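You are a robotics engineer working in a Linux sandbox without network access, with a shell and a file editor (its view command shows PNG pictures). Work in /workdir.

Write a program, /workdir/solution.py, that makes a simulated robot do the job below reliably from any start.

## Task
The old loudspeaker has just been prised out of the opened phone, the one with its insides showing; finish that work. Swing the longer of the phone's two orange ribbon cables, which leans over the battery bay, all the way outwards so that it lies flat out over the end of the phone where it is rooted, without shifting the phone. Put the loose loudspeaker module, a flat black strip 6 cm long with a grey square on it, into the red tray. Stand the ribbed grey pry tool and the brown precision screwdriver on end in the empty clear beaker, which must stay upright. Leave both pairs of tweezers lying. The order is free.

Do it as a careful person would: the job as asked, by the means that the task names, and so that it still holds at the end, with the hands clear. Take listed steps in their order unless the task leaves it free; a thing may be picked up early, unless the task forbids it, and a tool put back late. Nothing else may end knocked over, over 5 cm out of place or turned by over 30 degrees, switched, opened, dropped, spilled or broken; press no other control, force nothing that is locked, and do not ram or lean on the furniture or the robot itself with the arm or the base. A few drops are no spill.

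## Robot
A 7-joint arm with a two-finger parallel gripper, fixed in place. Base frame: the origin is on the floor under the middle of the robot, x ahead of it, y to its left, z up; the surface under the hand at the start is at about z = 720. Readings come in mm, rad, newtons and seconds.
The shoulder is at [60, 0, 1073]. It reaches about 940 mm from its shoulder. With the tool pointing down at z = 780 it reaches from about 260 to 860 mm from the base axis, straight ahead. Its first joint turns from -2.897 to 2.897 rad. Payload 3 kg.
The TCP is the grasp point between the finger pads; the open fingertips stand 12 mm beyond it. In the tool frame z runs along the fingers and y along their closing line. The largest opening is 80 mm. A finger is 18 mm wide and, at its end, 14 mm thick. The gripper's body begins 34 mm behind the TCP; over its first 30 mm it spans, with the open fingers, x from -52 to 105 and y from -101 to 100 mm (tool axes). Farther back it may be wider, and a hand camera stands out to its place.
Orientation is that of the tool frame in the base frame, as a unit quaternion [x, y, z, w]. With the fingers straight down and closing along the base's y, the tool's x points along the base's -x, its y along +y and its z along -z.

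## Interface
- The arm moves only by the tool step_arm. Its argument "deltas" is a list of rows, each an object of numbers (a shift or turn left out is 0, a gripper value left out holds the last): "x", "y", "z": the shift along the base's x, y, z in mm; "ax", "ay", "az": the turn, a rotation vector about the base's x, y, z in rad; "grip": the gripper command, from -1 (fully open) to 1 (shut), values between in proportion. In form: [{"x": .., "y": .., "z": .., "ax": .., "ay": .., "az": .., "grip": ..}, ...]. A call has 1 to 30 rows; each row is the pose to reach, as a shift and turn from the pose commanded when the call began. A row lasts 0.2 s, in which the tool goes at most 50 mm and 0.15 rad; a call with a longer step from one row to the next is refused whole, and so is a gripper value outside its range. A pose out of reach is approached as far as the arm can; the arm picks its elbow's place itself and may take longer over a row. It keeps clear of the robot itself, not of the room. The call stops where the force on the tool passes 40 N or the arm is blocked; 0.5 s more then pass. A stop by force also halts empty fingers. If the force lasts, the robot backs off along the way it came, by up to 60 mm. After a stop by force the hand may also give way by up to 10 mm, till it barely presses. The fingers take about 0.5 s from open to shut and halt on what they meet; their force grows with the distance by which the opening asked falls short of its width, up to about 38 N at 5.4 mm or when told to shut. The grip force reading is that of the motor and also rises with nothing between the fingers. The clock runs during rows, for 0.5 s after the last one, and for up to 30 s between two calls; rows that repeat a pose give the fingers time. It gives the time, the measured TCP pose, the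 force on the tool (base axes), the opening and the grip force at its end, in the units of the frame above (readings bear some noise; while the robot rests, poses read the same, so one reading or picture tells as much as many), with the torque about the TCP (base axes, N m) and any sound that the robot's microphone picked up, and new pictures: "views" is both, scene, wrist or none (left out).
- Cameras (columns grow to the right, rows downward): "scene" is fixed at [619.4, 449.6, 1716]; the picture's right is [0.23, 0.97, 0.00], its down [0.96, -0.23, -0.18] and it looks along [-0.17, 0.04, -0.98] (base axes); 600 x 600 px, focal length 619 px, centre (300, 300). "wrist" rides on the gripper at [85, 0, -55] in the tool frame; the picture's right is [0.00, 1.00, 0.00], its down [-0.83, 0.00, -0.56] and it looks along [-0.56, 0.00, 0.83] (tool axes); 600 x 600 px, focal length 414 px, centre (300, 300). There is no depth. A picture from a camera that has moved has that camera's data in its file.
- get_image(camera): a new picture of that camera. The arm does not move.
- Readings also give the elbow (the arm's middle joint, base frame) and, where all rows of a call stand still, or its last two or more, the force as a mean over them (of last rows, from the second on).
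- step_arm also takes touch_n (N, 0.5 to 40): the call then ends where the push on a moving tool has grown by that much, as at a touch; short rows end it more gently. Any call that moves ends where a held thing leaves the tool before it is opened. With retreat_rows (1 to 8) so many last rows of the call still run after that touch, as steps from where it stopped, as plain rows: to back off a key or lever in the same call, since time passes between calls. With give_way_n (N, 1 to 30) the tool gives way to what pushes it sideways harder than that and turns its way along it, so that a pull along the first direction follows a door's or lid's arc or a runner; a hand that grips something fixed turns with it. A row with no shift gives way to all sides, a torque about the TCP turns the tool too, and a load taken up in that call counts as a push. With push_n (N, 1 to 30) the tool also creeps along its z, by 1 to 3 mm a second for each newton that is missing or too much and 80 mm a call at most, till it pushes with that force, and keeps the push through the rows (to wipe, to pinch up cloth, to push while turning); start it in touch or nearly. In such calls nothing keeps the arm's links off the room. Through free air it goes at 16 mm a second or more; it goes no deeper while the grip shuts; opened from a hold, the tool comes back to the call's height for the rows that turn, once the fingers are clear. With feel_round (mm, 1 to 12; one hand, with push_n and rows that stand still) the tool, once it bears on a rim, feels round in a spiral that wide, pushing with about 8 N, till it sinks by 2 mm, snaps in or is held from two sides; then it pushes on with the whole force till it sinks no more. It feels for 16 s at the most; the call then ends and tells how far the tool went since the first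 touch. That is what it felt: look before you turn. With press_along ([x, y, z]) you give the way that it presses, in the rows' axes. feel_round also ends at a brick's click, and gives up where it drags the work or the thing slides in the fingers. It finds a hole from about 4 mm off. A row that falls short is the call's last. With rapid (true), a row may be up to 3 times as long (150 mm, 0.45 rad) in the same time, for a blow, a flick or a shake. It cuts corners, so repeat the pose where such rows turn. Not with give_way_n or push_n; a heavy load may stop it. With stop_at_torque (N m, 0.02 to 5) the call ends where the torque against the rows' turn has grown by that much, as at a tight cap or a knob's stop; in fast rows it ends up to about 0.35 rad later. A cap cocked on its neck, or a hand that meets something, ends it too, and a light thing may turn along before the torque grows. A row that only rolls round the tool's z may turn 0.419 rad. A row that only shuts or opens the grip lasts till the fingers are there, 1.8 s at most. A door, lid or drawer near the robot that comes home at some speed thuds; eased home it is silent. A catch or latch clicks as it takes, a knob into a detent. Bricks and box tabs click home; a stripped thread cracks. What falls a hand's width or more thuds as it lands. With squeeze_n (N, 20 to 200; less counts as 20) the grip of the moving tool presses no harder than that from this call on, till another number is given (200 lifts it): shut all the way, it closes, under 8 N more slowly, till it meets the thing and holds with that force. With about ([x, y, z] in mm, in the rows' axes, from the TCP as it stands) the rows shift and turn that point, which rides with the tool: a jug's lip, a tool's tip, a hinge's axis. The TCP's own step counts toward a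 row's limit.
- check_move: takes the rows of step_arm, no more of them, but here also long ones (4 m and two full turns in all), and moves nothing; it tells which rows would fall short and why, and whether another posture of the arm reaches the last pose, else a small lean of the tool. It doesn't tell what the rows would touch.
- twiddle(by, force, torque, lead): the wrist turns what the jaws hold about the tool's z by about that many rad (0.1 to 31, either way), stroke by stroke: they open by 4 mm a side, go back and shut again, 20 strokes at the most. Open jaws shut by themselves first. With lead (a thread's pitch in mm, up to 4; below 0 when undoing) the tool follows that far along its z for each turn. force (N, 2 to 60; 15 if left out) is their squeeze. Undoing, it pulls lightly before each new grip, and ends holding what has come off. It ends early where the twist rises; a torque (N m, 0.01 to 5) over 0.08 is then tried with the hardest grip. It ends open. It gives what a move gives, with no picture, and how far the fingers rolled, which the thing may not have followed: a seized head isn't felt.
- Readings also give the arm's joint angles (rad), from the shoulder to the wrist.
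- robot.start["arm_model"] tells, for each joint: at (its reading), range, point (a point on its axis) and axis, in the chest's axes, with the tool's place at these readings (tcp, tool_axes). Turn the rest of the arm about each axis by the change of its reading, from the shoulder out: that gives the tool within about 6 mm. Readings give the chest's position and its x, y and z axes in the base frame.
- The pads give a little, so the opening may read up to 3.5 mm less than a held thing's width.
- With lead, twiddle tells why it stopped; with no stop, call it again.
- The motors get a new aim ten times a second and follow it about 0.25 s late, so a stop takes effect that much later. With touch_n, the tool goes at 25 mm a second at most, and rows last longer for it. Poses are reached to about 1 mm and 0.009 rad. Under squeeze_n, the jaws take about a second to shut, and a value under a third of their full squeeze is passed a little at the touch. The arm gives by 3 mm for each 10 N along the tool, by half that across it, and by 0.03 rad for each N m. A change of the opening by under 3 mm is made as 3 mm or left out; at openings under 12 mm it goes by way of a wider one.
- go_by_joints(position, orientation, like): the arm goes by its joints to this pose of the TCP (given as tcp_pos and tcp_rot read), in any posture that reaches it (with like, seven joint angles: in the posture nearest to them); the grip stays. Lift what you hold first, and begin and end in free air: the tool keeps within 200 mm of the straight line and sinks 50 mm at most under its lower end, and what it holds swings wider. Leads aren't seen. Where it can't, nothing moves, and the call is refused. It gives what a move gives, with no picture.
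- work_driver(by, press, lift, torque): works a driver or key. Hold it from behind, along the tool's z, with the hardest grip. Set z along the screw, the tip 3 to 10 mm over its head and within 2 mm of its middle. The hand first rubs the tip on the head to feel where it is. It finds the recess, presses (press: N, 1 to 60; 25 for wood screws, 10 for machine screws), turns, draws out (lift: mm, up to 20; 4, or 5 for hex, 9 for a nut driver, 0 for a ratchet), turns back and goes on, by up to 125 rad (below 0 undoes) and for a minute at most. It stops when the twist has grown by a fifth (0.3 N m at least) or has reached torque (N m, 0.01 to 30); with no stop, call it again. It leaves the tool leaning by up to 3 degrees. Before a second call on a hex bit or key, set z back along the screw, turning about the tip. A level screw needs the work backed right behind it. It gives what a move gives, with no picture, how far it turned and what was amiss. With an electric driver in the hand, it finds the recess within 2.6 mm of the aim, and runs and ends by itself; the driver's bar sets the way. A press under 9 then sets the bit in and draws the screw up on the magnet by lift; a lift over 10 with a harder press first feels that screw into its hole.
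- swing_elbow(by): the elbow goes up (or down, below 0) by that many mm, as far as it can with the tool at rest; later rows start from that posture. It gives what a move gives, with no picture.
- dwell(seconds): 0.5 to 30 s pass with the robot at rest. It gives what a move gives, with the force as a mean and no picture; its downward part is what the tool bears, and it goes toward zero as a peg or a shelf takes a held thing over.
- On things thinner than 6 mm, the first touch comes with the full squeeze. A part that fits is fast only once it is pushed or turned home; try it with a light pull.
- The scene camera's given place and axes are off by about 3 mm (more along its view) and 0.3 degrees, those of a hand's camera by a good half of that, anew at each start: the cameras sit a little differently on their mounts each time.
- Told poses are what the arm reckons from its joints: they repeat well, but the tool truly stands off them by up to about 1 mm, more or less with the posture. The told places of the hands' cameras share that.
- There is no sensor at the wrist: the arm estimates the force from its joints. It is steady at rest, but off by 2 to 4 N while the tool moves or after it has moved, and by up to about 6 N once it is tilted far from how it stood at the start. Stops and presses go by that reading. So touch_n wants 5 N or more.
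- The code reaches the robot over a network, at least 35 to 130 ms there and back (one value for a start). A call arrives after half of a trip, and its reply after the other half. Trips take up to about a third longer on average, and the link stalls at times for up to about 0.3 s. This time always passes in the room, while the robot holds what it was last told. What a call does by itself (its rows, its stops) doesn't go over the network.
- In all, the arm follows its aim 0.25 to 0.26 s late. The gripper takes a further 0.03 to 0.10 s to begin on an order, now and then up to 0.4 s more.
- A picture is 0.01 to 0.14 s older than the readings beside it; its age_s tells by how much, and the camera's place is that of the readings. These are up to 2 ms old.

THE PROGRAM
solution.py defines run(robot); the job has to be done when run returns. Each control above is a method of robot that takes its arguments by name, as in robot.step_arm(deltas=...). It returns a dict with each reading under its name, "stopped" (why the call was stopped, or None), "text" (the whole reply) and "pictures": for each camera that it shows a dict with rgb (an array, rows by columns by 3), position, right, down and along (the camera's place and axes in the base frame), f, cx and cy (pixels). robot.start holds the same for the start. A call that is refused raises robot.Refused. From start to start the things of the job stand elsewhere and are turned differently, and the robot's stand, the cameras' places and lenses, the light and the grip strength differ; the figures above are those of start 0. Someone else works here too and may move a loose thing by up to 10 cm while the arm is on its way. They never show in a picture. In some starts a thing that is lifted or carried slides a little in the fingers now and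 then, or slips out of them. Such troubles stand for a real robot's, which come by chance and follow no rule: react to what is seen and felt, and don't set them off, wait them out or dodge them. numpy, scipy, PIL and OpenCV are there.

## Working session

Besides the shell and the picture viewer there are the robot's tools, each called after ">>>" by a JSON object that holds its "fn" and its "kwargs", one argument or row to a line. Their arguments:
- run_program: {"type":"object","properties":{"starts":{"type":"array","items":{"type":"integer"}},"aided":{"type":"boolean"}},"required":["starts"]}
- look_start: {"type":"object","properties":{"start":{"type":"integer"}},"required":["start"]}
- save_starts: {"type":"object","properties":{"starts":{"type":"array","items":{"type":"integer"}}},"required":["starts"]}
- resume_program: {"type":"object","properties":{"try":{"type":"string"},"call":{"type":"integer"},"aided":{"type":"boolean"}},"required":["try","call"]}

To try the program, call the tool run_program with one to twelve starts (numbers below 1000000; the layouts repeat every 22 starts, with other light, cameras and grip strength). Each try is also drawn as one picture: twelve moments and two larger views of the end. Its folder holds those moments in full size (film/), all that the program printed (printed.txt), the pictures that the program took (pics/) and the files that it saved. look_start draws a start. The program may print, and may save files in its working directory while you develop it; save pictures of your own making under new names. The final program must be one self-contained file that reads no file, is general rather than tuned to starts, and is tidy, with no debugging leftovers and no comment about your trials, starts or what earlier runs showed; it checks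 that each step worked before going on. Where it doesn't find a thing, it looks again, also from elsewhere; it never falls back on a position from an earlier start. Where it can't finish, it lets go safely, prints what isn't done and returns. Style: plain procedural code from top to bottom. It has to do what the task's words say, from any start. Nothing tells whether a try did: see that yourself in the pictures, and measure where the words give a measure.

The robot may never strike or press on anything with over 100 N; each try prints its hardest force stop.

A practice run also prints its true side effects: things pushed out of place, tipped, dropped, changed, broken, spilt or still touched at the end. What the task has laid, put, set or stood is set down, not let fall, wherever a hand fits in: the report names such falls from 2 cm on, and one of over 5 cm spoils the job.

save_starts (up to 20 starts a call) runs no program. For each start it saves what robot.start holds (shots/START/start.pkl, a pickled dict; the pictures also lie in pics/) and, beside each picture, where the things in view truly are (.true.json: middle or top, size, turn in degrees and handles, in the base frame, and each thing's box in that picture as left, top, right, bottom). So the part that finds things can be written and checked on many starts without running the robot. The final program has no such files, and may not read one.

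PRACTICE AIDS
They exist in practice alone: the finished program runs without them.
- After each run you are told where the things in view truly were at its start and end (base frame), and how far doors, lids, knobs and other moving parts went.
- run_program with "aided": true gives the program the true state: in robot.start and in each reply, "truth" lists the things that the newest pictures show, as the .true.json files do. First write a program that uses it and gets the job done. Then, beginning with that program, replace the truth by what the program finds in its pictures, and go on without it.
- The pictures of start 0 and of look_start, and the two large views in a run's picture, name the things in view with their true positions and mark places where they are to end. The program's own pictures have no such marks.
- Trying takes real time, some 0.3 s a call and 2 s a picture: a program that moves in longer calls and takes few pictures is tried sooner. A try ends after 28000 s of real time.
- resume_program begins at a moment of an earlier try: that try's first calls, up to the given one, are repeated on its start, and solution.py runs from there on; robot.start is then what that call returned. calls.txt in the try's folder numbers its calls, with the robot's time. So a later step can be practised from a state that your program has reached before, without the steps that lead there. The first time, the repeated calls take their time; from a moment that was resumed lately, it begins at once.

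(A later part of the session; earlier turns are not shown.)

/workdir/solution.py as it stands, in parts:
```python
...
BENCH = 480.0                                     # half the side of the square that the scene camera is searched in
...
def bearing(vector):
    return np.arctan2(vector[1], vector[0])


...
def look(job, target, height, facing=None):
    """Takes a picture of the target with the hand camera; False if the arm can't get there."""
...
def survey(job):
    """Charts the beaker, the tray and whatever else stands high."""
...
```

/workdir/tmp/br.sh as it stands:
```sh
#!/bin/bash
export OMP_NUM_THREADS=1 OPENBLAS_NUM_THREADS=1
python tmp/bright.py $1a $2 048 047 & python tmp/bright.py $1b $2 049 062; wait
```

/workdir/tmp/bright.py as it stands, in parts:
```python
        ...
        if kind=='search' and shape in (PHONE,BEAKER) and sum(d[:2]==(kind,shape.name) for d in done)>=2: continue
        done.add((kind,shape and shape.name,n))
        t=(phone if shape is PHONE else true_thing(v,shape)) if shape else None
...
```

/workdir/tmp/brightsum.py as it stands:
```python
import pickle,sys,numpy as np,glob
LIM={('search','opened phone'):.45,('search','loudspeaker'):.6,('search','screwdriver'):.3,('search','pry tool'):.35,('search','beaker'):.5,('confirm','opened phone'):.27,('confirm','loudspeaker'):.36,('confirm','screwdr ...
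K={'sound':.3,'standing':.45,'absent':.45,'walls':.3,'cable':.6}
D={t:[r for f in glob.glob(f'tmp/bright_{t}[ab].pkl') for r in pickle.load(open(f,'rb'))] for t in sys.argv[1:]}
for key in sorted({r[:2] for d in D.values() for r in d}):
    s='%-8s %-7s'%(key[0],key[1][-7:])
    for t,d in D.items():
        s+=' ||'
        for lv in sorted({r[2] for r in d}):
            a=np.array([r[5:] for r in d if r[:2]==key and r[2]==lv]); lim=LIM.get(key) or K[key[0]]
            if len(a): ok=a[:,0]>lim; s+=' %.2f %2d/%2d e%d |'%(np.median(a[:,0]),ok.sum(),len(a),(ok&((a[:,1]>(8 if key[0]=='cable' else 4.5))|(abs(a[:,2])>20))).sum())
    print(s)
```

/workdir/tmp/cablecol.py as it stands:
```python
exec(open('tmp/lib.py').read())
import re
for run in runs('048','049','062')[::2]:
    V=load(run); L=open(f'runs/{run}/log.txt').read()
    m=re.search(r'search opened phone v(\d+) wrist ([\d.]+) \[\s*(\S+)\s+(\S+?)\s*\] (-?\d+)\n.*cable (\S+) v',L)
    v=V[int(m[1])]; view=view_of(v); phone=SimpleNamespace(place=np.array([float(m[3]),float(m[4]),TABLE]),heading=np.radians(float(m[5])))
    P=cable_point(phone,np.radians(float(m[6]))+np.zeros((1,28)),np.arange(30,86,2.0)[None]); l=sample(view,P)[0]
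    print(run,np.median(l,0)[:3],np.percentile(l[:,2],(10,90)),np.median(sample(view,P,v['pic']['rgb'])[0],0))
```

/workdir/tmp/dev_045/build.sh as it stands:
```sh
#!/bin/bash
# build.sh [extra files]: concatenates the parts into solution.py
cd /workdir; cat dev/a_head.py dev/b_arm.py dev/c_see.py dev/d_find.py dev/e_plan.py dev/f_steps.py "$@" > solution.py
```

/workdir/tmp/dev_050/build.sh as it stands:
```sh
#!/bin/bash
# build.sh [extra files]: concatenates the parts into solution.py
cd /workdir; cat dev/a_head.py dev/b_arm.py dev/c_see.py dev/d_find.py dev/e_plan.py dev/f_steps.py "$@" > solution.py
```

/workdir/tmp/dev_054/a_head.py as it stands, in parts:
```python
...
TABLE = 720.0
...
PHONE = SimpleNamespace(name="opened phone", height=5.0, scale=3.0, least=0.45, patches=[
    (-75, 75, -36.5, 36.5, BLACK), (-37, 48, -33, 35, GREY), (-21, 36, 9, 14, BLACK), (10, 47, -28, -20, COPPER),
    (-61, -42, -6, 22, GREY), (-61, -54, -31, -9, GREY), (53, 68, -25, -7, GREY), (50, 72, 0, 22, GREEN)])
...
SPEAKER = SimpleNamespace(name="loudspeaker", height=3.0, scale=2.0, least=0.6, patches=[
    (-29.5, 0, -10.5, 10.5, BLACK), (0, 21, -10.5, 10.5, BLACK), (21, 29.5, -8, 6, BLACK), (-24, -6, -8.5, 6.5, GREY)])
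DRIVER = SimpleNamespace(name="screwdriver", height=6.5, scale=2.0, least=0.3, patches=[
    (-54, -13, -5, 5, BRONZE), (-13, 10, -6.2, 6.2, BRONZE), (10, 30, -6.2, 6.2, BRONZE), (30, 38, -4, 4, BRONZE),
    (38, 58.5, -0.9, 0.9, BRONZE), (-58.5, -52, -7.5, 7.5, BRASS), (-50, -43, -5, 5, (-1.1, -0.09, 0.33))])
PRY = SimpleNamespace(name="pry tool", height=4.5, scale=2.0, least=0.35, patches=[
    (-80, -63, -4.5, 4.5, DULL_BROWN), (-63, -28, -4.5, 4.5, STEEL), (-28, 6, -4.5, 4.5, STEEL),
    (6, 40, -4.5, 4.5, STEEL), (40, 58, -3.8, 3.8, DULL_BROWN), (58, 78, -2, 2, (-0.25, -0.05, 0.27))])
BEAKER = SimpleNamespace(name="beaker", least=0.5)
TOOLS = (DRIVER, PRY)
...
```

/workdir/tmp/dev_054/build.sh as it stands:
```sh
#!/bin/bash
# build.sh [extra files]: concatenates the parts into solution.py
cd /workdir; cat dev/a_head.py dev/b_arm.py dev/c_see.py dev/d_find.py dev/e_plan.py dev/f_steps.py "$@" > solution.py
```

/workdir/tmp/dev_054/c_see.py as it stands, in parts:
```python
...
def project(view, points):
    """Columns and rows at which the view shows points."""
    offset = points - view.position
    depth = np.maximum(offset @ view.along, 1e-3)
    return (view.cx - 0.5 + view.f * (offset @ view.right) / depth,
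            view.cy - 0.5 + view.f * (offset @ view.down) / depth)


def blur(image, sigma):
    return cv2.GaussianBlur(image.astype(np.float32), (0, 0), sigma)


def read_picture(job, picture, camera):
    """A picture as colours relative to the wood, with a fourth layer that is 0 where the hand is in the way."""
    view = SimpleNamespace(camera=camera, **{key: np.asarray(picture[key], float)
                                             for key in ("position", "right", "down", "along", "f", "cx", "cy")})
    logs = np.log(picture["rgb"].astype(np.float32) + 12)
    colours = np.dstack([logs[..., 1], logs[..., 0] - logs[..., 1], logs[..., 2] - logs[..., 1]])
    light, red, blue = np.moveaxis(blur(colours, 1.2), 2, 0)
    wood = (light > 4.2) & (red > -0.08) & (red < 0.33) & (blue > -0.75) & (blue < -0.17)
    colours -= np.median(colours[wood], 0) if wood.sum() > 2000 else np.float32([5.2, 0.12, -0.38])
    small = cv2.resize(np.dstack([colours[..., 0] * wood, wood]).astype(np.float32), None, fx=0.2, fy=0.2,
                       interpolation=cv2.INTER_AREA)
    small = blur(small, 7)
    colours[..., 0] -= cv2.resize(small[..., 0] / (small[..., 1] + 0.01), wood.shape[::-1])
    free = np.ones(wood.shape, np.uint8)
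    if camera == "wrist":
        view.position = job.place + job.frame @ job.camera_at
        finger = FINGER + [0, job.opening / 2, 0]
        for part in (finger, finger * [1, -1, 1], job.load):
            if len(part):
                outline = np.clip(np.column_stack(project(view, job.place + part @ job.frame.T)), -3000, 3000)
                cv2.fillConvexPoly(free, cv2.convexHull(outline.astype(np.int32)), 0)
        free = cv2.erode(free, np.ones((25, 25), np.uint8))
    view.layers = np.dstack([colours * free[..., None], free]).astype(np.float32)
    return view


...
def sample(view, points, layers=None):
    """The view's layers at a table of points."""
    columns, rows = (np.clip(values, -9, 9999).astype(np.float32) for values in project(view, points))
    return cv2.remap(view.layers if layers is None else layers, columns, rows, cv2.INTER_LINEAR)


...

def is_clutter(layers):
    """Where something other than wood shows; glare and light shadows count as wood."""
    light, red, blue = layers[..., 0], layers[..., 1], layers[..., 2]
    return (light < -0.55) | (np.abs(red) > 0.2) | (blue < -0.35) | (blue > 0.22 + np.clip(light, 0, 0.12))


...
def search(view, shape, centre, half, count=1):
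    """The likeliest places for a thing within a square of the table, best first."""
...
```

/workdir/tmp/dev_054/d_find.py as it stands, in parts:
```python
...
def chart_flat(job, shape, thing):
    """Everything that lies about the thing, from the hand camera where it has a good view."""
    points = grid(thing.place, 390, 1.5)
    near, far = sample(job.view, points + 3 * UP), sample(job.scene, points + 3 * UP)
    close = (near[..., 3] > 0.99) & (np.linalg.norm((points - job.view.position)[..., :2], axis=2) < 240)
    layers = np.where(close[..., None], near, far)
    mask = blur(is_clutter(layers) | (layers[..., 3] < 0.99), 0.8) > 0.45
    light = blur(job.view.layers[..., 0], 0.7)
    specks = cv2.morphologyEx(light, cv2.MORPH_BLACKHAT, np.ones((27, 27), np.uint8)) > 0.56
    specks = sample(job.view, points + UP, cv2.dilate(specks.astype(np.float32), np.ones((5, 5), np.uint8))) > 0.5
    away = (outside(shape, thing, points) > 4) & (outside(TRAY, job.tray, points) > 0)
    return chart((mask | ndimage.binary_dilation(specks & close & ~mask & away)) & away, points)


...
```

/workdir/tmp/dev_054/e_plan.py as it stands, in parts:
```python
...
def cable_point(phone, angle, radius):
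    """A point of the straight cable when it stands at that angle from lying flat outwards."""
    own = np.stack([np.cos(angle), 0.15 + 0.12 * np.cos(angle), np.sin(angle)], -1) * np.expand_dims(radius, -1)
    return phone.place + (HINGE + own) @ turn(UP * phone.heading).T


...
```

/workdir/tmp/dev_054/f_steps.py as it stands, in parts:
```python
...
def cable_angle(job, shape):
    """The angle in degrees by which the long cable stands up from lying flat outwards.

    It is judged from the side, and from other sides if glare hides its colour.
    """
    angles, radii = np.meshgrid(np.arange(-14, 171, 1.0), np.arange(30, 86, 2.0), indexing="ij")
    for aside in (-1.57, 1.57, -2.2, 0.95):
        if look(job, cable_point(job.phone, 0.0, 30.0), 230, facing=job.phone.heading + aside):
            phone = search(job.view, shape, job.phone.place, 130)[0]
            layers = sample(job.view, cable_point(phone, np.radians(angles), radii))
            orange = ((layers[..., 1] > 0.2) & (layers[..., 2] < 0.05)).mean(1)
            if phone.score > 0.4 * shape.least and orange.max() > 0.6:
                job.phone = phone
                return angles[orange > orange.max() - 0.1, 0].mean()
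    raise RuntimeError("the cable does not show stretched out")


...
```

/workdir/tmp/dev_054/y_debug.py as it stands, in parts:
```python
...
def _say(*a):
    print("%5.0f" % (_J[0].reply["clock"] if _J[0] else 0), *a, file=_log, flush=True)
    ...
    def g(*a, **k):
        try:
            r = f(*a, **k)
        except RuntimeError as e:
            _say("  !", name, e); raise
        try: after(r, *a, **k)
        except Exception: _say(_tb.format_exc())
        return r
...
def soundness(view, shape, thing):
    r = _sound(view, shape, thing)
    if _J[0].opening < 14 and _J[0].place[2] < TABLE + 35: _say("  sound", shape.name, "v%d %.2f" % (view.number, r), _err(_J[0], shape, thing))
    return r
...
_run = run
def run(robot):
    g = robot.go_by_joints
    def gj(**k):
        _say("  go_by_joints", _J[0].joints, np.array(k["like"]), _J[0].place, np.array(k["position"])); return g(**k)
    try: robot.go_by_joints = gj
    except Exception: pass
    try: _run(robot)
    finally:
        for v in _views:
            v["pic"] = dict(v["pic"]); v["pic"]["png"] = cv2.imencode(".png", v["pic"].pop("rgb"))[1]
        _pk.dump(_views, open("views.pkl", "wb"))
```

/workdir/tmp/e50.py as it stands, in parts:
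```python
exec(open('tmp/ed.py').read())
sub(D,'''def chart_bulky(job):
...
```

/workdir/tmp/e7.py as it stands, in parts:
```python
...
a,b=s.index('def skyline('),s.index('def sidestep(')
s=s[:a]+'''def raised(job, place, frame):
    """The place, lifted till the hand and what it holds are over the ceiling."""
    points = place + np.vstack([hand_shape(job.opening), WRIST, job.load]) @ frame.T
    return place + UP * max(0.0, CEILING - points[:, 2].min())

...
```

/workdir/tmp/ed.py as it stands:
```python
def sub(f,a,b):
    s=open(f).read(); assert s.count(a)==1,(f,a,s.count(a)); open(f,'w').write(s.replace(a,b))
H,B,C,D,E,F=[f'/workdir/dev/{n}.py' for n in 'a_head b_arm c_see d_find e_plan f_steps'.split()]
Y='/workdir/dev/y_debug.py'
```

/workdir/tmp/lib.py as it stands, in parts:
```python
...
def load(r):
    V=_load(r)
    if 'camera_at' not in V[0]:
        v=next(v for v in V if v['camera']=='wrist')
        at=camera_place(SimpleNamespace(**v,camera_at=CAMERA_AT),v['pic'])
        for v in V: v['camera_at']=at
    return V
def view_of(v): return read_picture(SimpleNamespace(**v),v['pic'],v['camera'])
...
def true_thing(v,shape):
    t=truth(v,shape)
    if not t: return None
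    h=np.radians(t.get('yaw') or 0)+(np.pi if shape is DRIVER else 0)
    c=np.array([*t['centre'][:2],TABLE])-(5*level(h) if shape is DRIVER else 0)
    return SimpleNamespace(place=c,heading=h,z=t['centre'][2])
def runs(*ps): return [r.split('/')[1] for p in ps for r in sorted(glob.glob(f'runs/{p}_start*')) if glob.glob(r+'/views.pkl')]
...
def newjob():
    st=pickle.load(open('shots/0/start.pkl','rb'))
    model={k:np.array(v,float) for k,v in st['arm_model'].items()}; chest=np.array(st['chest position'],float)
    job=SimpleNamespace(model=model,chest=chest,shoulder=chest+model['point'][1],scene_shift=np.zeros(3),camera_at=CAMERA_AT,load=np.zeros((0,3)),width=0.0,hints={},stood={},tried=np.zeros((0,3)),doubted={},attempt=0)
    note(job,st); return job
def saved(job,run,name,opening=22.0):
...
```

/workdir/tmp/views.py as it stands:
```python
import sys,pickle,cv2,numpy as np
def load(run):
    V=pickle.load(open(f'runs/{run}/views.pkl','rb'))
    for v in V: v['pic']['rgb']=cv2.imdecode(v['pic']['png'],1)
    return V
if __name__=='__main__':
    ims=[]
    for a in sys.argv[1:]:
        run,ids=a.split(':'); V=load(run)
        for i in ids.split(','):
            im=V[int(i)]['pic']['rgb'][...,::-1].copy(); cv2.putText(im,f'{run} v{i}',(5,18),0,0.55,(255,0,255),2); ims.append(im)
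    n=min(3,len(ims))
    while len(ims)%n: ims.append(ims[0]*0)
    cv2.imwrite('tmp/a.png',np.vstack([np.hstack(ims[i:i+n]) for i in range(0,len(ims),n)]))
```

```bash
cd /workdir && python - <<'E'
exec(open('tmp/ed.py').read())
sub(C,'''def read_picture(job, picture, camera):''','''def is_wood(colours):
    light, red, blue = np.moveaxis(blur(colours, 1.2), 2, 0)
    return (light > 4.2) & (red > -0.08) & (red < 0.33) & (blue > -0.75) & (blue < -0.17)


def true_colours(rgb):
    """Log brightness, redness and blueness less the wood's. Overexposed channels are filled in as for wood."""
    red, green, blue = np.moveaxis(np.log(rgb.astype(np.float32) + 12), 2, 0)
    burnt = np.clip((blur(rgb, 0.7) - 246) / 6, 0, 1)
    colours = np.dstack([green, red - green, blue - green])
    plain = is_wood(colours) & (burnt[..., 0] == 0)
    wood = np.median(colours[plain], 0) if plain.sum() > 2000 else np.float32([5.2, 0.12, -0.38])
    glare = np.clip(5 * blur(burnt[..., 1], 25) - 1.5, 0, 1)              # elsewhere, white is a shine on steel
    burnt *= np.maximum(1 - burnt[..., 2], glare)[..., None]
    green = green + burnt[..., 1] * np.maximum(0, blue - wood[2] - green)
    red = red + burnt[..., 0] * np.maximum(0, green + wood[1] - red)
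    return np.dstack([green, red - green, blue - green]), wood


def read_picture(job, picture, camera):''')
sub(C,'''    logs = np.log(picture["rgb"].astype(np.float32) + 12)
    colours = np.dstack([logs[..., 1], logs[..., 0] - logs[..., 1], logs[..., 2] - logs[..., 1]])
    light, red, blue = np.moveaxis(blur(colours, 1.2), 2, 0)
    wood = (light > 4.2) & (red > -0.08) & (red < 0.33) & (blue > -0.75) & (blue < -0.17)
    colours -= np.median(colours[wood], 0) if wood.sum() > 2000 else np.float32([5.2, 0.12, -0.38])
''','''    colours, tone = true_colours(picture["rgb"])
    wood = is_wood(colours)
    colours -= np.median(colours[wood], 0) if wood.sum() > 2000 else tone
''')
E
cat > tmp/t176.py <<'E'
exec(open('tmp/lib.py').read())
job=newjob(); R='055_start176'; ims=[]
def show(v):
    l=v.layers; g=l[...,0]+5.1; im=np.dstack([g+l[...,2]-0.38,g,g+l[...,1]+0.12]); return np.clip(np.exp(im)-12,0,255).astype(np.uint8)
for n,op,shapes in (('005',80,[(BEAKER,(624,571))]),('008',80,[(PHONE,(396,483))]),('024',0,[]),('044',0,[(SPEAKER,(537,500))]),('048',35,[(SPEAKER,(537,500))]),('073',80,[(DRIVER,(439,644)),(PRY,(401,685))])):
    v=saved(job,R,n+'_wrist',op); ims.append(show(v))
    for s,p in shapes:
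        t=search(v,s,np.array([*p,TABLE]),130)[0]; print(n,s.name,'%.2f'%t.score,t.place,np.degrees(t.heading).round(), soundness(v,s,t) if s in TOOLS else '')
cv2.imwrite('tmp/a.png',np.vstack([np.hstack(ims[:3]),np.hstack(ims[3:])]))
E
python tmp/t176.py
sed -i 's/\\n.\*cable (\\S+) v/.*\\n.*cable (\\S+) v/' tmp/cablecol.py; python tmp/cablecol.py
```

```text
005 beaker 0.89 [625.04 569.71 720.  ] 0.0 
008 opened phone 0.77 [395.8 481.7 720. ] 268.0 
044 loudspeaker 0.95 [536.97 497.88 720.  ] 0.0 
048 loudspeaker 0.90 [536.  498.5 720. ] -0.0 
073 screwdriver 0.64 [440.6  638.81 720.  ] 143.0 1.0
073 pry tool 0.81 [399.68 682.97 720.  ] 171.0 1.0
048_start115 [-0.11  0.23 -0.81] [-0.92 -0.39] [250.  168.5  42.5]
048_start123 [-0.18  0.28 -1.1 ] [-1.54 -0.79] [188. 122.  18.]
048_start127 [-0.14  0.25 -0.68] [-0.77 -0.62] [198.  134.   37.5]
048_start134 [-0.18  0.27 -1.17] [-1.41 -0.89] [192.  126.5  17. ]
049_start110 [-0.13  0.25 -0.75] [-0.8  -0.67] [231. 163.  45.]
049_start114 [-0.13  0.25 -0.68] [-0.82 -0.62] [193. 128.  37.]
049_start117 [-0.13  0.25 -0.68] [-0.76 -0.63] [212. 150.  45.]
049_start120 [-0.15  0.25 -0.75] [-0.99 -0.66] [201.5 140.5  37. ]
062_start1011 [-0.13  0.25 -1.21] [-1.48 -0.89] [247. 159.  23.]
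062_start1060 [-0.15  0.25 -0.77] [-0.98 -0.71] [249.  166.   43.5]
```

View /workdir/tmp/a.png

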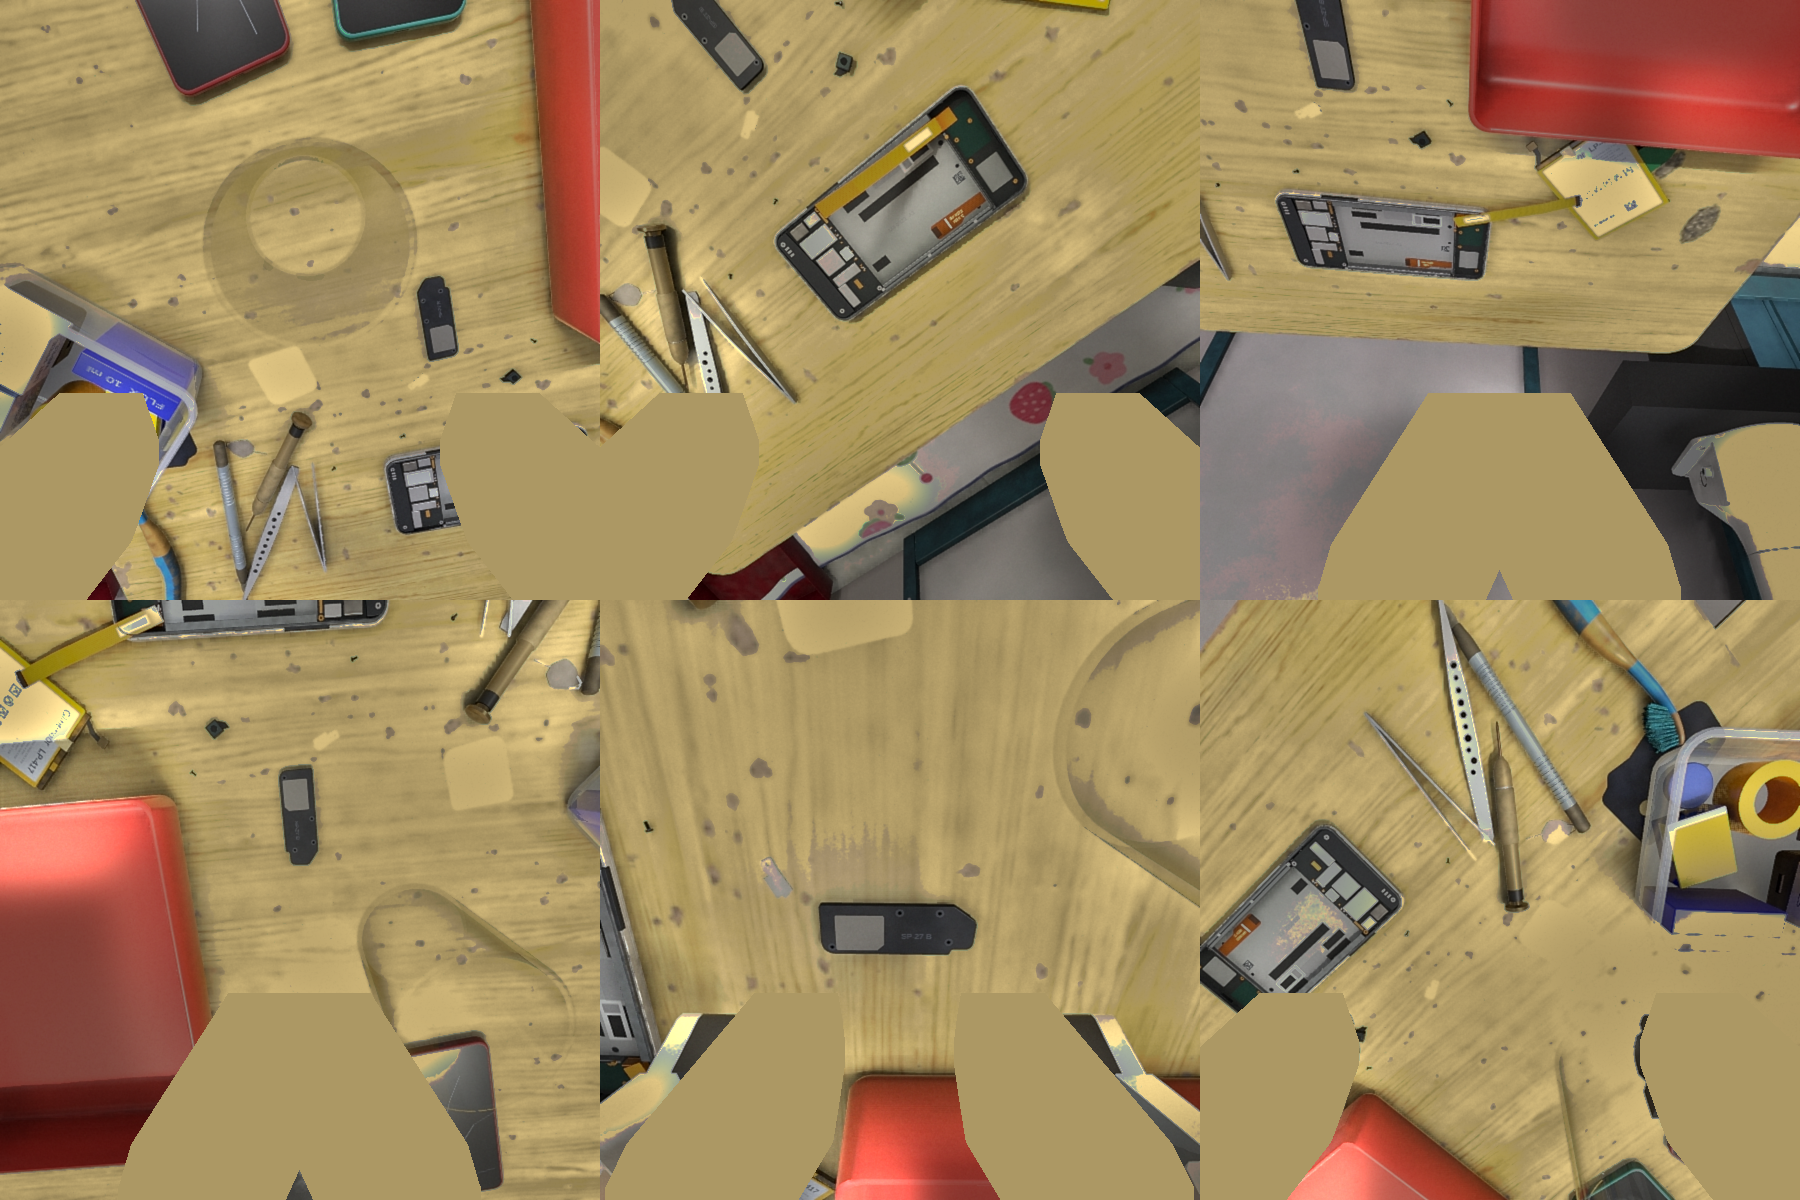

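```bash
cd /workdir && python - <<'E'
exec(open('tmp/ed.py').read())
sub(C,'''    """Log brightness, redness and blueness less the wood's. Overexposed channels are filled in as for wood."""''',
'''    """Log brightness, redness and blueness, and those of the wood. Burnt-out channels are filled in as for wood."""''')
sub(C,'''    wood = np.median(colours[plain], 0) if plain.sum() > 2000 else np.float32([5.2, 0.12, -0.38])
    glare = np.clip(5 * blur(burnt[..., 1], 25) - 1.5, 0, 1)              # elsewhere, white is a shine on steel
    burnt *= np.maximum(1 - burnt[..., 2], glare)[..., None]
''','''    wood = np.median(colours[plain], 0) if plain.sum() > 2000 else np.float32([5.2, 0.12, -0.38])
    overexposed = (burnt[..., 1] > burnt[..., 2] + 0.5).mean() > 0.04
    glare = np.clip(5 * blur(burnt[..., 1], 25) - 1.5, 0, overexposed)      # elsewhere white is a thing or its shine
    burnt *= np.maximum(1 - burnt[..., 2], glare)[..., None]
''')
sub(C,'''def is_clutter(layers):''','''def is_orange(layers):
    """Where the cable's colour shows; in an overexposed picture it looks yellow."""
    return (layers[..., 1] > 0.2) & (layers[..., 2] < 0.05) | (layers[..., 2] < -0.4)


def is_clutter(layers):''')
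sub(F,'''            layers = sample(job.view, cable_point(phone, np.radians(angles), radii))
            orange = ((layers[..., 1] > 0.2) & (layers[..., 2] < 0.05)).mean(1)
''','''            orange = is_orange(sample(job.view, cable_point(phone, np.radians(angles), radii))).mean(1)
''')
E
cat > tmp/gate.py <<'E'
exec(open('tmp/lib.py').read())
for cam in ('scene','wrist'):
    a=[]
    for f in glob.glob(f'shots/*/pics/000_{cam}.png')+(glob.glob('runs/055_start176/pics/0*_wrist.png') if cam=='wrist' else []):
        b=np.clip((blur(cv2.imread(f)[...,::-1],0.7)-246)/6,0,1); a.append((round(float((b[...,1]>b[...,2]+0.5).mean()),3),f.split('/')[1][-8:]))
    a.sort(reverse=True); print(cam,len(a),[x for x in a if '176' not in x[1]][:10],[x[0] for x in a if '176' in x[1]])
E
python tmp/gate.py; (time tmp/br.sh new 0,245,280,320) > tmp/br.out 2>&1 &
sleep 1
```

```text
scene 162 [(0.089, '1101'), (0.074, '1037'), (0.059, '1007'), (0.056, '1028'), (0.055, '1087'), (0.051, '1066'), (0.033, '5'), (0.033, '32'), (0.033, '13'), (0.031, '1104')] [0.02]
wrist 185 [(0.173, '1060'), (0.143, '1087'), (0.106, '1011'), (0.086, '38'), (0.056, '1008'), (0.043, '1098'), (0.037, '1104'), (0.031, '1080'), (0.03, '1000'), (0.027, '1016')] [0.501, 0.492, 0.45, 0.449, 0.438, 0.432, 0.418, 0.409, 0.398, 0.39, 0.39, 0.39, 0.379, 0.356, 0.342, 0.337, 0.322, 0.313, 0.309, 0.276, 0.263, 0.259, 0.259, 0.222]
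```

```bash
cd /workdir && python - <<'E'
import pickle,glob
d=[r for f in glob.glob('tmp/bright_old[ab].pkl') for r in pickle.load(open(f,'rb'))]
for r in d:
    if r[2]==0 and (r[0]=='absent' and r[5]>0.4 or r[0] in('search','confirm') and r[6]>4.5 or r[0]=='search' and r[5]<0.3): print(r[0],r[1],r[3],r[4],'%.2f %.1f %.1f'%r[5:])
E
```

```text
confirm screwdriver 048_start131 15 0.46 4.8 -0.4
search screwdriver 049_start110 51 0.44 17.9 -2.0
search screwdriver 049_start110 63 0.09 26.0 -4.8
search screwdriver 049_start110 64 0.35 14.6 0.0
confirm screwdriver 049_start110 65 0.40 4.6 0.3
search screwdriver 049_start110 74 0.20 24.7 0.2
confirm screwdriver 049_start110 75 0.43 14.4 -0.7
confirm screwdriver 049_start114 20 0.64 4.8 -0.1
search beaker 049_start116 1 0.91 13.8 0.0
absent pry tool 049_start119 53 0.42 0.0 0.0
absent screwdriver 049_start120 27 0.49 0.0 0.0
absent screwdriver 049_start125 138 0.44 0.0 0.0
absent screwdriver 049_start125 158 0.45 0.0 0.0
absent screwdriver 049_start125 171 0.45 0.0 0.0
absent screwdriver 049_start125 192 0.45 0.0 0.0
absent screwdriver 049_start125 212 0.48 0.0 0.0
absent screwdriver 049_start125 234 0.44 0.0 0.0
confirm screwdriver 049_start125 244 0.40 10.1 0.0
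```

```bash
cd /workdir && sed -i 's/burnt\[..., 2\] + 0.5).mean() > 0.04/burnt[..., 2] + 0.5).mean() > 0.1/' dev/c_see.py && sleep 570; cat tmp/br.out
```

```text
(no output)
```

```bash
cd /workdir && for i in $(seq 57); do grep -q real tmp/br.out && break; sleep 10; done; cat tmp/br.out
```

```text
(no output)
```

```bash
cd /workdir && for i in $(seq 57); do grep -q real tmp/br.out && break; sleep 10; done; cat tmp/br.out; python tmp/brightsum.py new
```

```text
real	22m5.954s
user	30m35.949s
sys	1m3.895s
absent   ry tool || 0.19  0/56 e0 | 0.19  0/56 e0 | 0.17  2/56 e0 | 0.14  2/56 e0 |
absent   wdriver || 0.24  3/84 e0 | 0.25  7/84 e0 | 0.25  5/84 e0 | 0.22  1/84 e0 |
cable            || 1.00 40/40 e0 | 0.98 40/40 e0 | 1.00 40/40 e0 | 0.98 40/40 e0 |
confirm  speaker || 0.74 34/34 e0 | 0.87 34/34 e0 | 0.86 34/34 e0 | 0.74 34/34 e0 |
confirm  d phone || 0.75 20/20 e0 | 0.76 20/20 e0 | 0.76 20/20 e0 | 0.77 20/20 e0 |
confirm  ry tool || 0.76 57/57 e0 | 0.76 57/57 e0 | 0.74 57/57 e0 | 0.58 56/57 e1 |
confirm  wdriver || 0.62 47/47 e5 | 0.62 46/47 e4 | 0.60 46/47 e4 | 0.56 46/47 e3 |
search   beaker  || 0.87 43/43 e1 | 0.88 43/43 e1 | 0.86 43/43 e1 | 0.84 43/43 e1 |
search   speaker || 0.93 74/74 e2 | 0.93 74/74 e2 | 0.93 74/74 e2 | 0.91 72/74 e2 |
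search   d phone || 0.79 40/40 e0 | 0.79 40/40 e0 | 0.77 40/40 e0 | 0.65 40/40 e0 |
search   ry tool || 0.78 56/56 e0 | 0.78 54/56 e0 | 0.15 16/56 e0 | 0.11  1/56 e0 |
search   wdriver || 0.59 58/60 e2 | 0.60 57/60 e1 | 0.58 56/60 e2 | 0.56 55/60 e1 |
sound    ry tool || 0.49 49/52 e0 | 0.49 48/52 e0 | 0.42 41/52 e0 | 0.41 27/52 e0 |
sound    wdriver || 0.56 43/46 e0 | 0.56 42/46 e0 | 0.56 42/46 e0 | 0.56 42/46 e0 |
standing ry tool || 0.73 40/40 e0 | 0.74 40/40 e0 | 0.73 40/40 e0 | 0.67 38/40 e0 |
standing wdriver || 0.71 39/39 e0 | 0.70 39/39 e0 | 0.68 39/39 e0 | 0.66 39/39 e0 |
walls            || 0.97 41/41 e0 | 0.97 41/41 e0 | 0.96 41/41 e0 | 0.95 41/41 e0 |
```

```bash
cd /workdir && python - <<'E'
exec(open('tmp/ed.py').read())
sub(C,'''    glare = np.clip(5 * blur(burnt[..., 1], 25) - 1.5, 0, overexposed)      # elsewhere white is a thing or its shine
    burnt *= np.maximum(1 - burnt[..., 2], glare)[..., None]
''','''    glare = np.clip((cv2.medianBlur(rgb[..., 2].astype(np.uint8), 125) - 225.0) / 15, 0, overexposed)
    burnt *= np.maximum(1 - burnt[..., 2], glare)[..., None]                # outside the glare, white is a thing
''')
s=open('tmp/bright.py').read()
s=s.replace("        done.add(","        if os.environ.get('ONLY') and (shape.name if shape else kind) not in os.environ['ONLY']: continue\n        done.add(")
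open('tmp/bright.py','w').write(s)
E
python tmp/t176.py; time ONLY="pry tool" tmp/br.sh n2 280,320; python tmp/brightsum.py n2
```

```text
005 beaker 0.89 [625.04 569.71 720.  ] 0.0 
008 opened phone 0.77 [395.9 481.8 720. ] 268.0 
044 loudspeaker 0.95 [536.97 497.88 720.  ] 0.0 
048 loudspeaker 0.90 [536.  498.5 720. ] -0.0 
073 screwdriver 0.64 [440.73 638.69 720.  ] 143.0 1.0
073 pry tool 0.82 [399.85 682.92 720.  ] 171.0 1.0
absent   ry tool || 0.21  3/56 e0 | 0.20  2/56 e0 |
confirm  ry tool || 0.77 57/57 e0 | 0.73 57/57 e0 |
search   ry tool || 0.78 53/56 e1 | 0.59 34/56 e1 |
sound    ry tool || 0.49 48/52 e0 | 0.42 46/52 e0 |
standing ry tool || 0.73 40/40 e0 | 0.70 38/40 e0 |
real	5m14.824s
user	7m11.960s
sys	0m21.177s
```

```bash
cd /workdir && cat > tmp/brshow.py <<'E'
exec(open('tmp/lib.py').read())
d=[r for f in glob.glob(f'tmp/bright_{sys.argv[1]}[ab].pkl') for r in pickle.load(open(f,'rb'))]
ims=[]
def show(v):
    l=v.layers; g=l[...,0]+5.1; im=np.dstack([g+l[...,2]-0.38,g,g+l[...,1]+0.12]); return np.clip(np.exp(im)-12,0,255).astype(np.uint8)
for r in d:
    if (r[0]=='absent' and r[5]>0.45 and r[2]==280 or r[0]=='search' and r[5]>.35 and (r[6]>4.5 or abs(r[7])>20) or r[0]=='search' and r[5]<0.35 and r[2]==280):
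        print(r[:5],'%.2f %.1f %.1f'%r[5:]); V=load(r[3]); g=[]
        for v in V:
            if v['camera']=='wrist':
                im=v['pic']['rgb'][:400:4,::4].reshape(-1,3).astype(float); m=(im[:,1]>1.25*im[:,2])&(im[:,0]>im[:,1]*0.98)&(im[:,0]<1.3*im[:,1])
                if m.sum()>500: g.append(np.median(im[m,1]))
        v=V[r[4]]; rgb=np.clip(v['pic']['rgb']*(r[2]/np.median(g)),0,255).round().astype(np.uint8)
        a=np.vstack([rgb[:420,100:500,::-1],show(view_of(dict(v,pic=dict(v['pic'],rgb=rgb))))[:420,100:500]]); a=cv2.resize(a,None,fx=0.55,fy=0.55,interpolation=cv2.INTER_AREA); cv2.putText(a,f'{r[0]} {r[3][4:]} {r[4]}',(2,12),0,0.4,(255,0,255),1); ims.append(a)
cv2.imwrite('tmp/a.png',np.hstack(ims[:8]))
E
python tmp/brshow.py n2
```

```text
('absent', 'pry tool', 280, '049_start110', 89) 0.46 0.0 0.0
('absent', 'pry tool', 280, '049_start110', 99) 0.46 0.0 0.0
('search', 'pry tool', 280, '049_start117', 35) 0.13 0.7 0.4
('absent', 'pry tool', 280, '049_start117', 41) 0.47 0.0 0.0
('search', 'pry tool', 280, '049_start117', 43) 0.52 23.7 179.9
('search', 'pry tool', 280, '049_start117', 46) 0.17 0.9 0.2
('search', 'pry tool', 280, '049_start119', 49) 0.22 1.0 -0.1
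('search', 'pry tool', 320, '048_start127', 30) 0.56 22.0 -179.8
```

View /workdir/tmp/a.png

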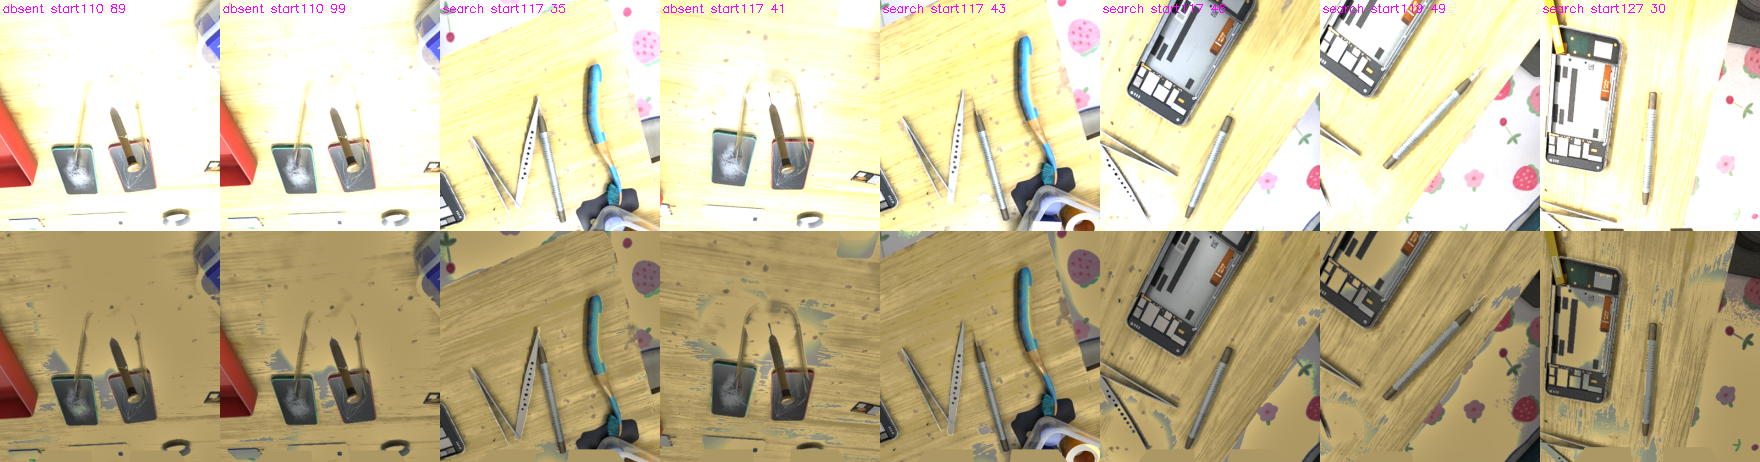

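```bash
cd /workdir && python - <<'E'
exec(open('tmp/ed.py').read())
s=open(C).read(); a=s.index('def true_colours'); b=s.index('def read_picture')
s=s[:a]+'''def true_colours(rgb):
    """Log brightness, redness and blueness, those of the wood, and where glare leaves nothing to see.

    Burnt-out channels are filled in as for wood.
    """
    red, green, blue = np.moveaxis(np.log(rgb.astype(np.float32) + 12), 2, 0)
    burnt = np.clip((blur(rgb, 0.7) - 246) / 6, 0, 1)
    colours = np.dstack([green, red - green, blue - green])
    plain = is_wood(colours) & (burnt[..., 0] == 0)
    tone = np.median(colours[plain], 0) if plain.sum() > 2000 else np.float32([5.2, 0.12, -0.38])
    overexposed = (burnt[..., 1] > burnt[..., 2] + 0.5).mean() > 0.1
    glare = np.clip((cv2.medianBlur(rgb[..., 2].astype(np.uint8), 125) - np.float32(225)) / 15, 0, overexposed)
    missing = burnt * np.maximum(1 - burnt[..., 2], glare)[..., None]        # outside the glare, white is a thing
    green = green + missing[..., 1] * np.maximum(0, blue - tone[2] - green)
    red = red + missing[..., 0] * np.maximum(0, green + tone[1] - red)
    return np.dstack([green, red - green, blue - green]), tone, glare * burnt[..., 2]


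'''+s[b:]
s=s.replace('colours, tone = true_colours','colours, tone, view.glare = true_colours')
open(C,'w').write(s)
sub(D,'''    close = (near[..., 3] > 0.99) & (np.linalg.norm((points - job.view.position)[..., :2], axis=2) < 240)
''','''    close = (near[..., 3] > 0.99) & (np.linalg.norm((points - job.view.position)[..., :2], axis=2) < 240)
    close &= sample(job.view, points, job.view.glare) < 0.3
''')
E
python tmp/t176.py
cat > tmp/slant.py <<'E'
exec(open('tmp/lib.py').read())
res=[]
for run in runs(*sys.argv[1:]):
    V=load(run); tw=None
    for v in V:
        for t in v['truth'] or []:
            if t['name']=='perforated tweezers': tw=np.array([*t['centre'][:2],TABLE])
        if tw is not None: break
    if tw is None: continue
    used=0
    for n,v in enumerate(V):
        if v['camera']!='wrist' or len(v['load']): continue
        pos=np.array(v['pic']['position']); d=tw-pos; slant=np.arctan2(np.hypot(*d[:2]),-d[2]); dist=np.linalg.norm(d)
        c,r=project(SimpleNamespace(**{k:np.array(v['pic'][k]) for k in 'position right down along f cx cy'.split()}),tw)
        if not(0.5<slant<0.95 and 240<dist<420 and 90<c<510 and 70<r<340) or used>=5: continue
        used+=1; view=view_of(v)
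        for shape in TOOLS:
            t=true_thing(v,shape); t=t if t and t.z<735 and np.linalg.norm(t.place-tw)<120 else None
            f=search(view,shape,tw,130,3); hit=[x for x in f if t and np.linalg.norm(x.place-t.place)<25]; wrong=[x.score for x in f if not(true_thing(v,shape) and np.linalg.norm(x.place-true_thing(v,shape).place)<25)]
            res.append((shape.name,bool(t),hit[0].score if hit else 0,np.linalg.norm(hit[0].place-t.place) if hit else 0,max(wrong,default=0),run,n))
for shape in TOOLS:
    a=np.array([r[1:5] for r in res if r[0]==shape.name],float); p=a[a[:,0]>0]
    print(shape.name,'views',len(a),'present',len(p),'found',(p[:,1]>shape.least).sum(),'median %.2f'%np.median(p[:,1]),'err',np.percentile(p[p[:,1]>shape.least,2],(50,90,100)),'false top',np.sort(a[:,3])[-5:])
E
export OMP_NUM_THREADS=1; python tmp/slant.py 048 047 050 & python tmp/slant.py 049 062 044; wait
```

```text
005 beaker 0.89 [625.04 569.71 720.  ] 0.0 
008 opened phone 0.77 [395.9 481.8 720. ] 268.0 
044 loudspeaker 0.95 [536.97 497.88 720.  ] 0.0 
048 loudspeaker 0.90 [536.  498.5 720. ] -0.0 
073 screwdriver 0.64 [440.73 638.69 720.  ] 143.0 1.0
073 pry tool 0.82 [399.85 682.92 720.  ] 171.0 1.0
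screwdriver views 3 present 1 found 1 median 0.69 err [1.25 1.25 1.25] false top [0.07 0.08 0.1 ]
pry tool views 3 present 2 found 1 median 0.40 err [1.22 1.22 1.22] false top [0.04 0.05 0.08]
numpy/_core/fromnumeric.py:3860: RuntimeWarning: Mean of empty slice.
  return _methods._mean(a, axis=axis, dtype=dtype,
numpy/_core/_methods.py:144: RuntimeWarning: invalid value encountered in scalar divide
  ret = ret.dtype.type(ret / rcount)
Traceback (most recent call last):
  File "/workdir/tmp/slant.py", line 23, in <module>
    print(shape.name,'views',len(a),'present',len(p),'found',(p[:,1]>shape.least).sum(),'median %.2f'%np.median(p[:,1]),'err',np.percentile(p[p[:,1]>shape.least,2],(50,90,100)),'false top',np.sort(a[:,3])[-5:])
                                                                                                                              ~~~~~~~~~~~~~^^^^^^^^^^^^^^^^^^^^^^^^^^^^^^^^^^^^^
IndexError: index -1 is out of bounds for axis 0 with size 0
```

```bash
cd /workdir && cat > dev/z_probe.py <<'E'


def accomplish(job, shape, step, verify):
    if shape is not PHONE or job.phone: return True
    job.attempt = 0
    survey(job)
    target = search(job.scene, PRY, job.middle, BENCH, 5)[0].place
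    for facing in (None, 0.0, 1.05, 2.1, 3.14, 4.2, 5.25):
        if look(job, target, 250, facing):
            d = target - job.view.position
            _say("facing", facing, "from %.1f slant %.2f" % (bearing(d), np.arctan2(np.hypot(*d[:2]), -d[2])))
            for s in TOOLS: search(job.view, s, target, 130, 3)
    job.phone = None
    raise SystemExit
E
dev/build.sh dev/y_debug.py dev/z_probe.py; python - <<'E'
s=open('/workdir/solution.py').read()
s=s.replace("    raise SystemExit\n","    raise StopIteration\n").replace("    try: _run(robot)\n","    try: _run(robot)\n    except StopIteration: pass\n")
open('/workdir/solution.py','w').write(s)
E
```

```text
(no output)
```

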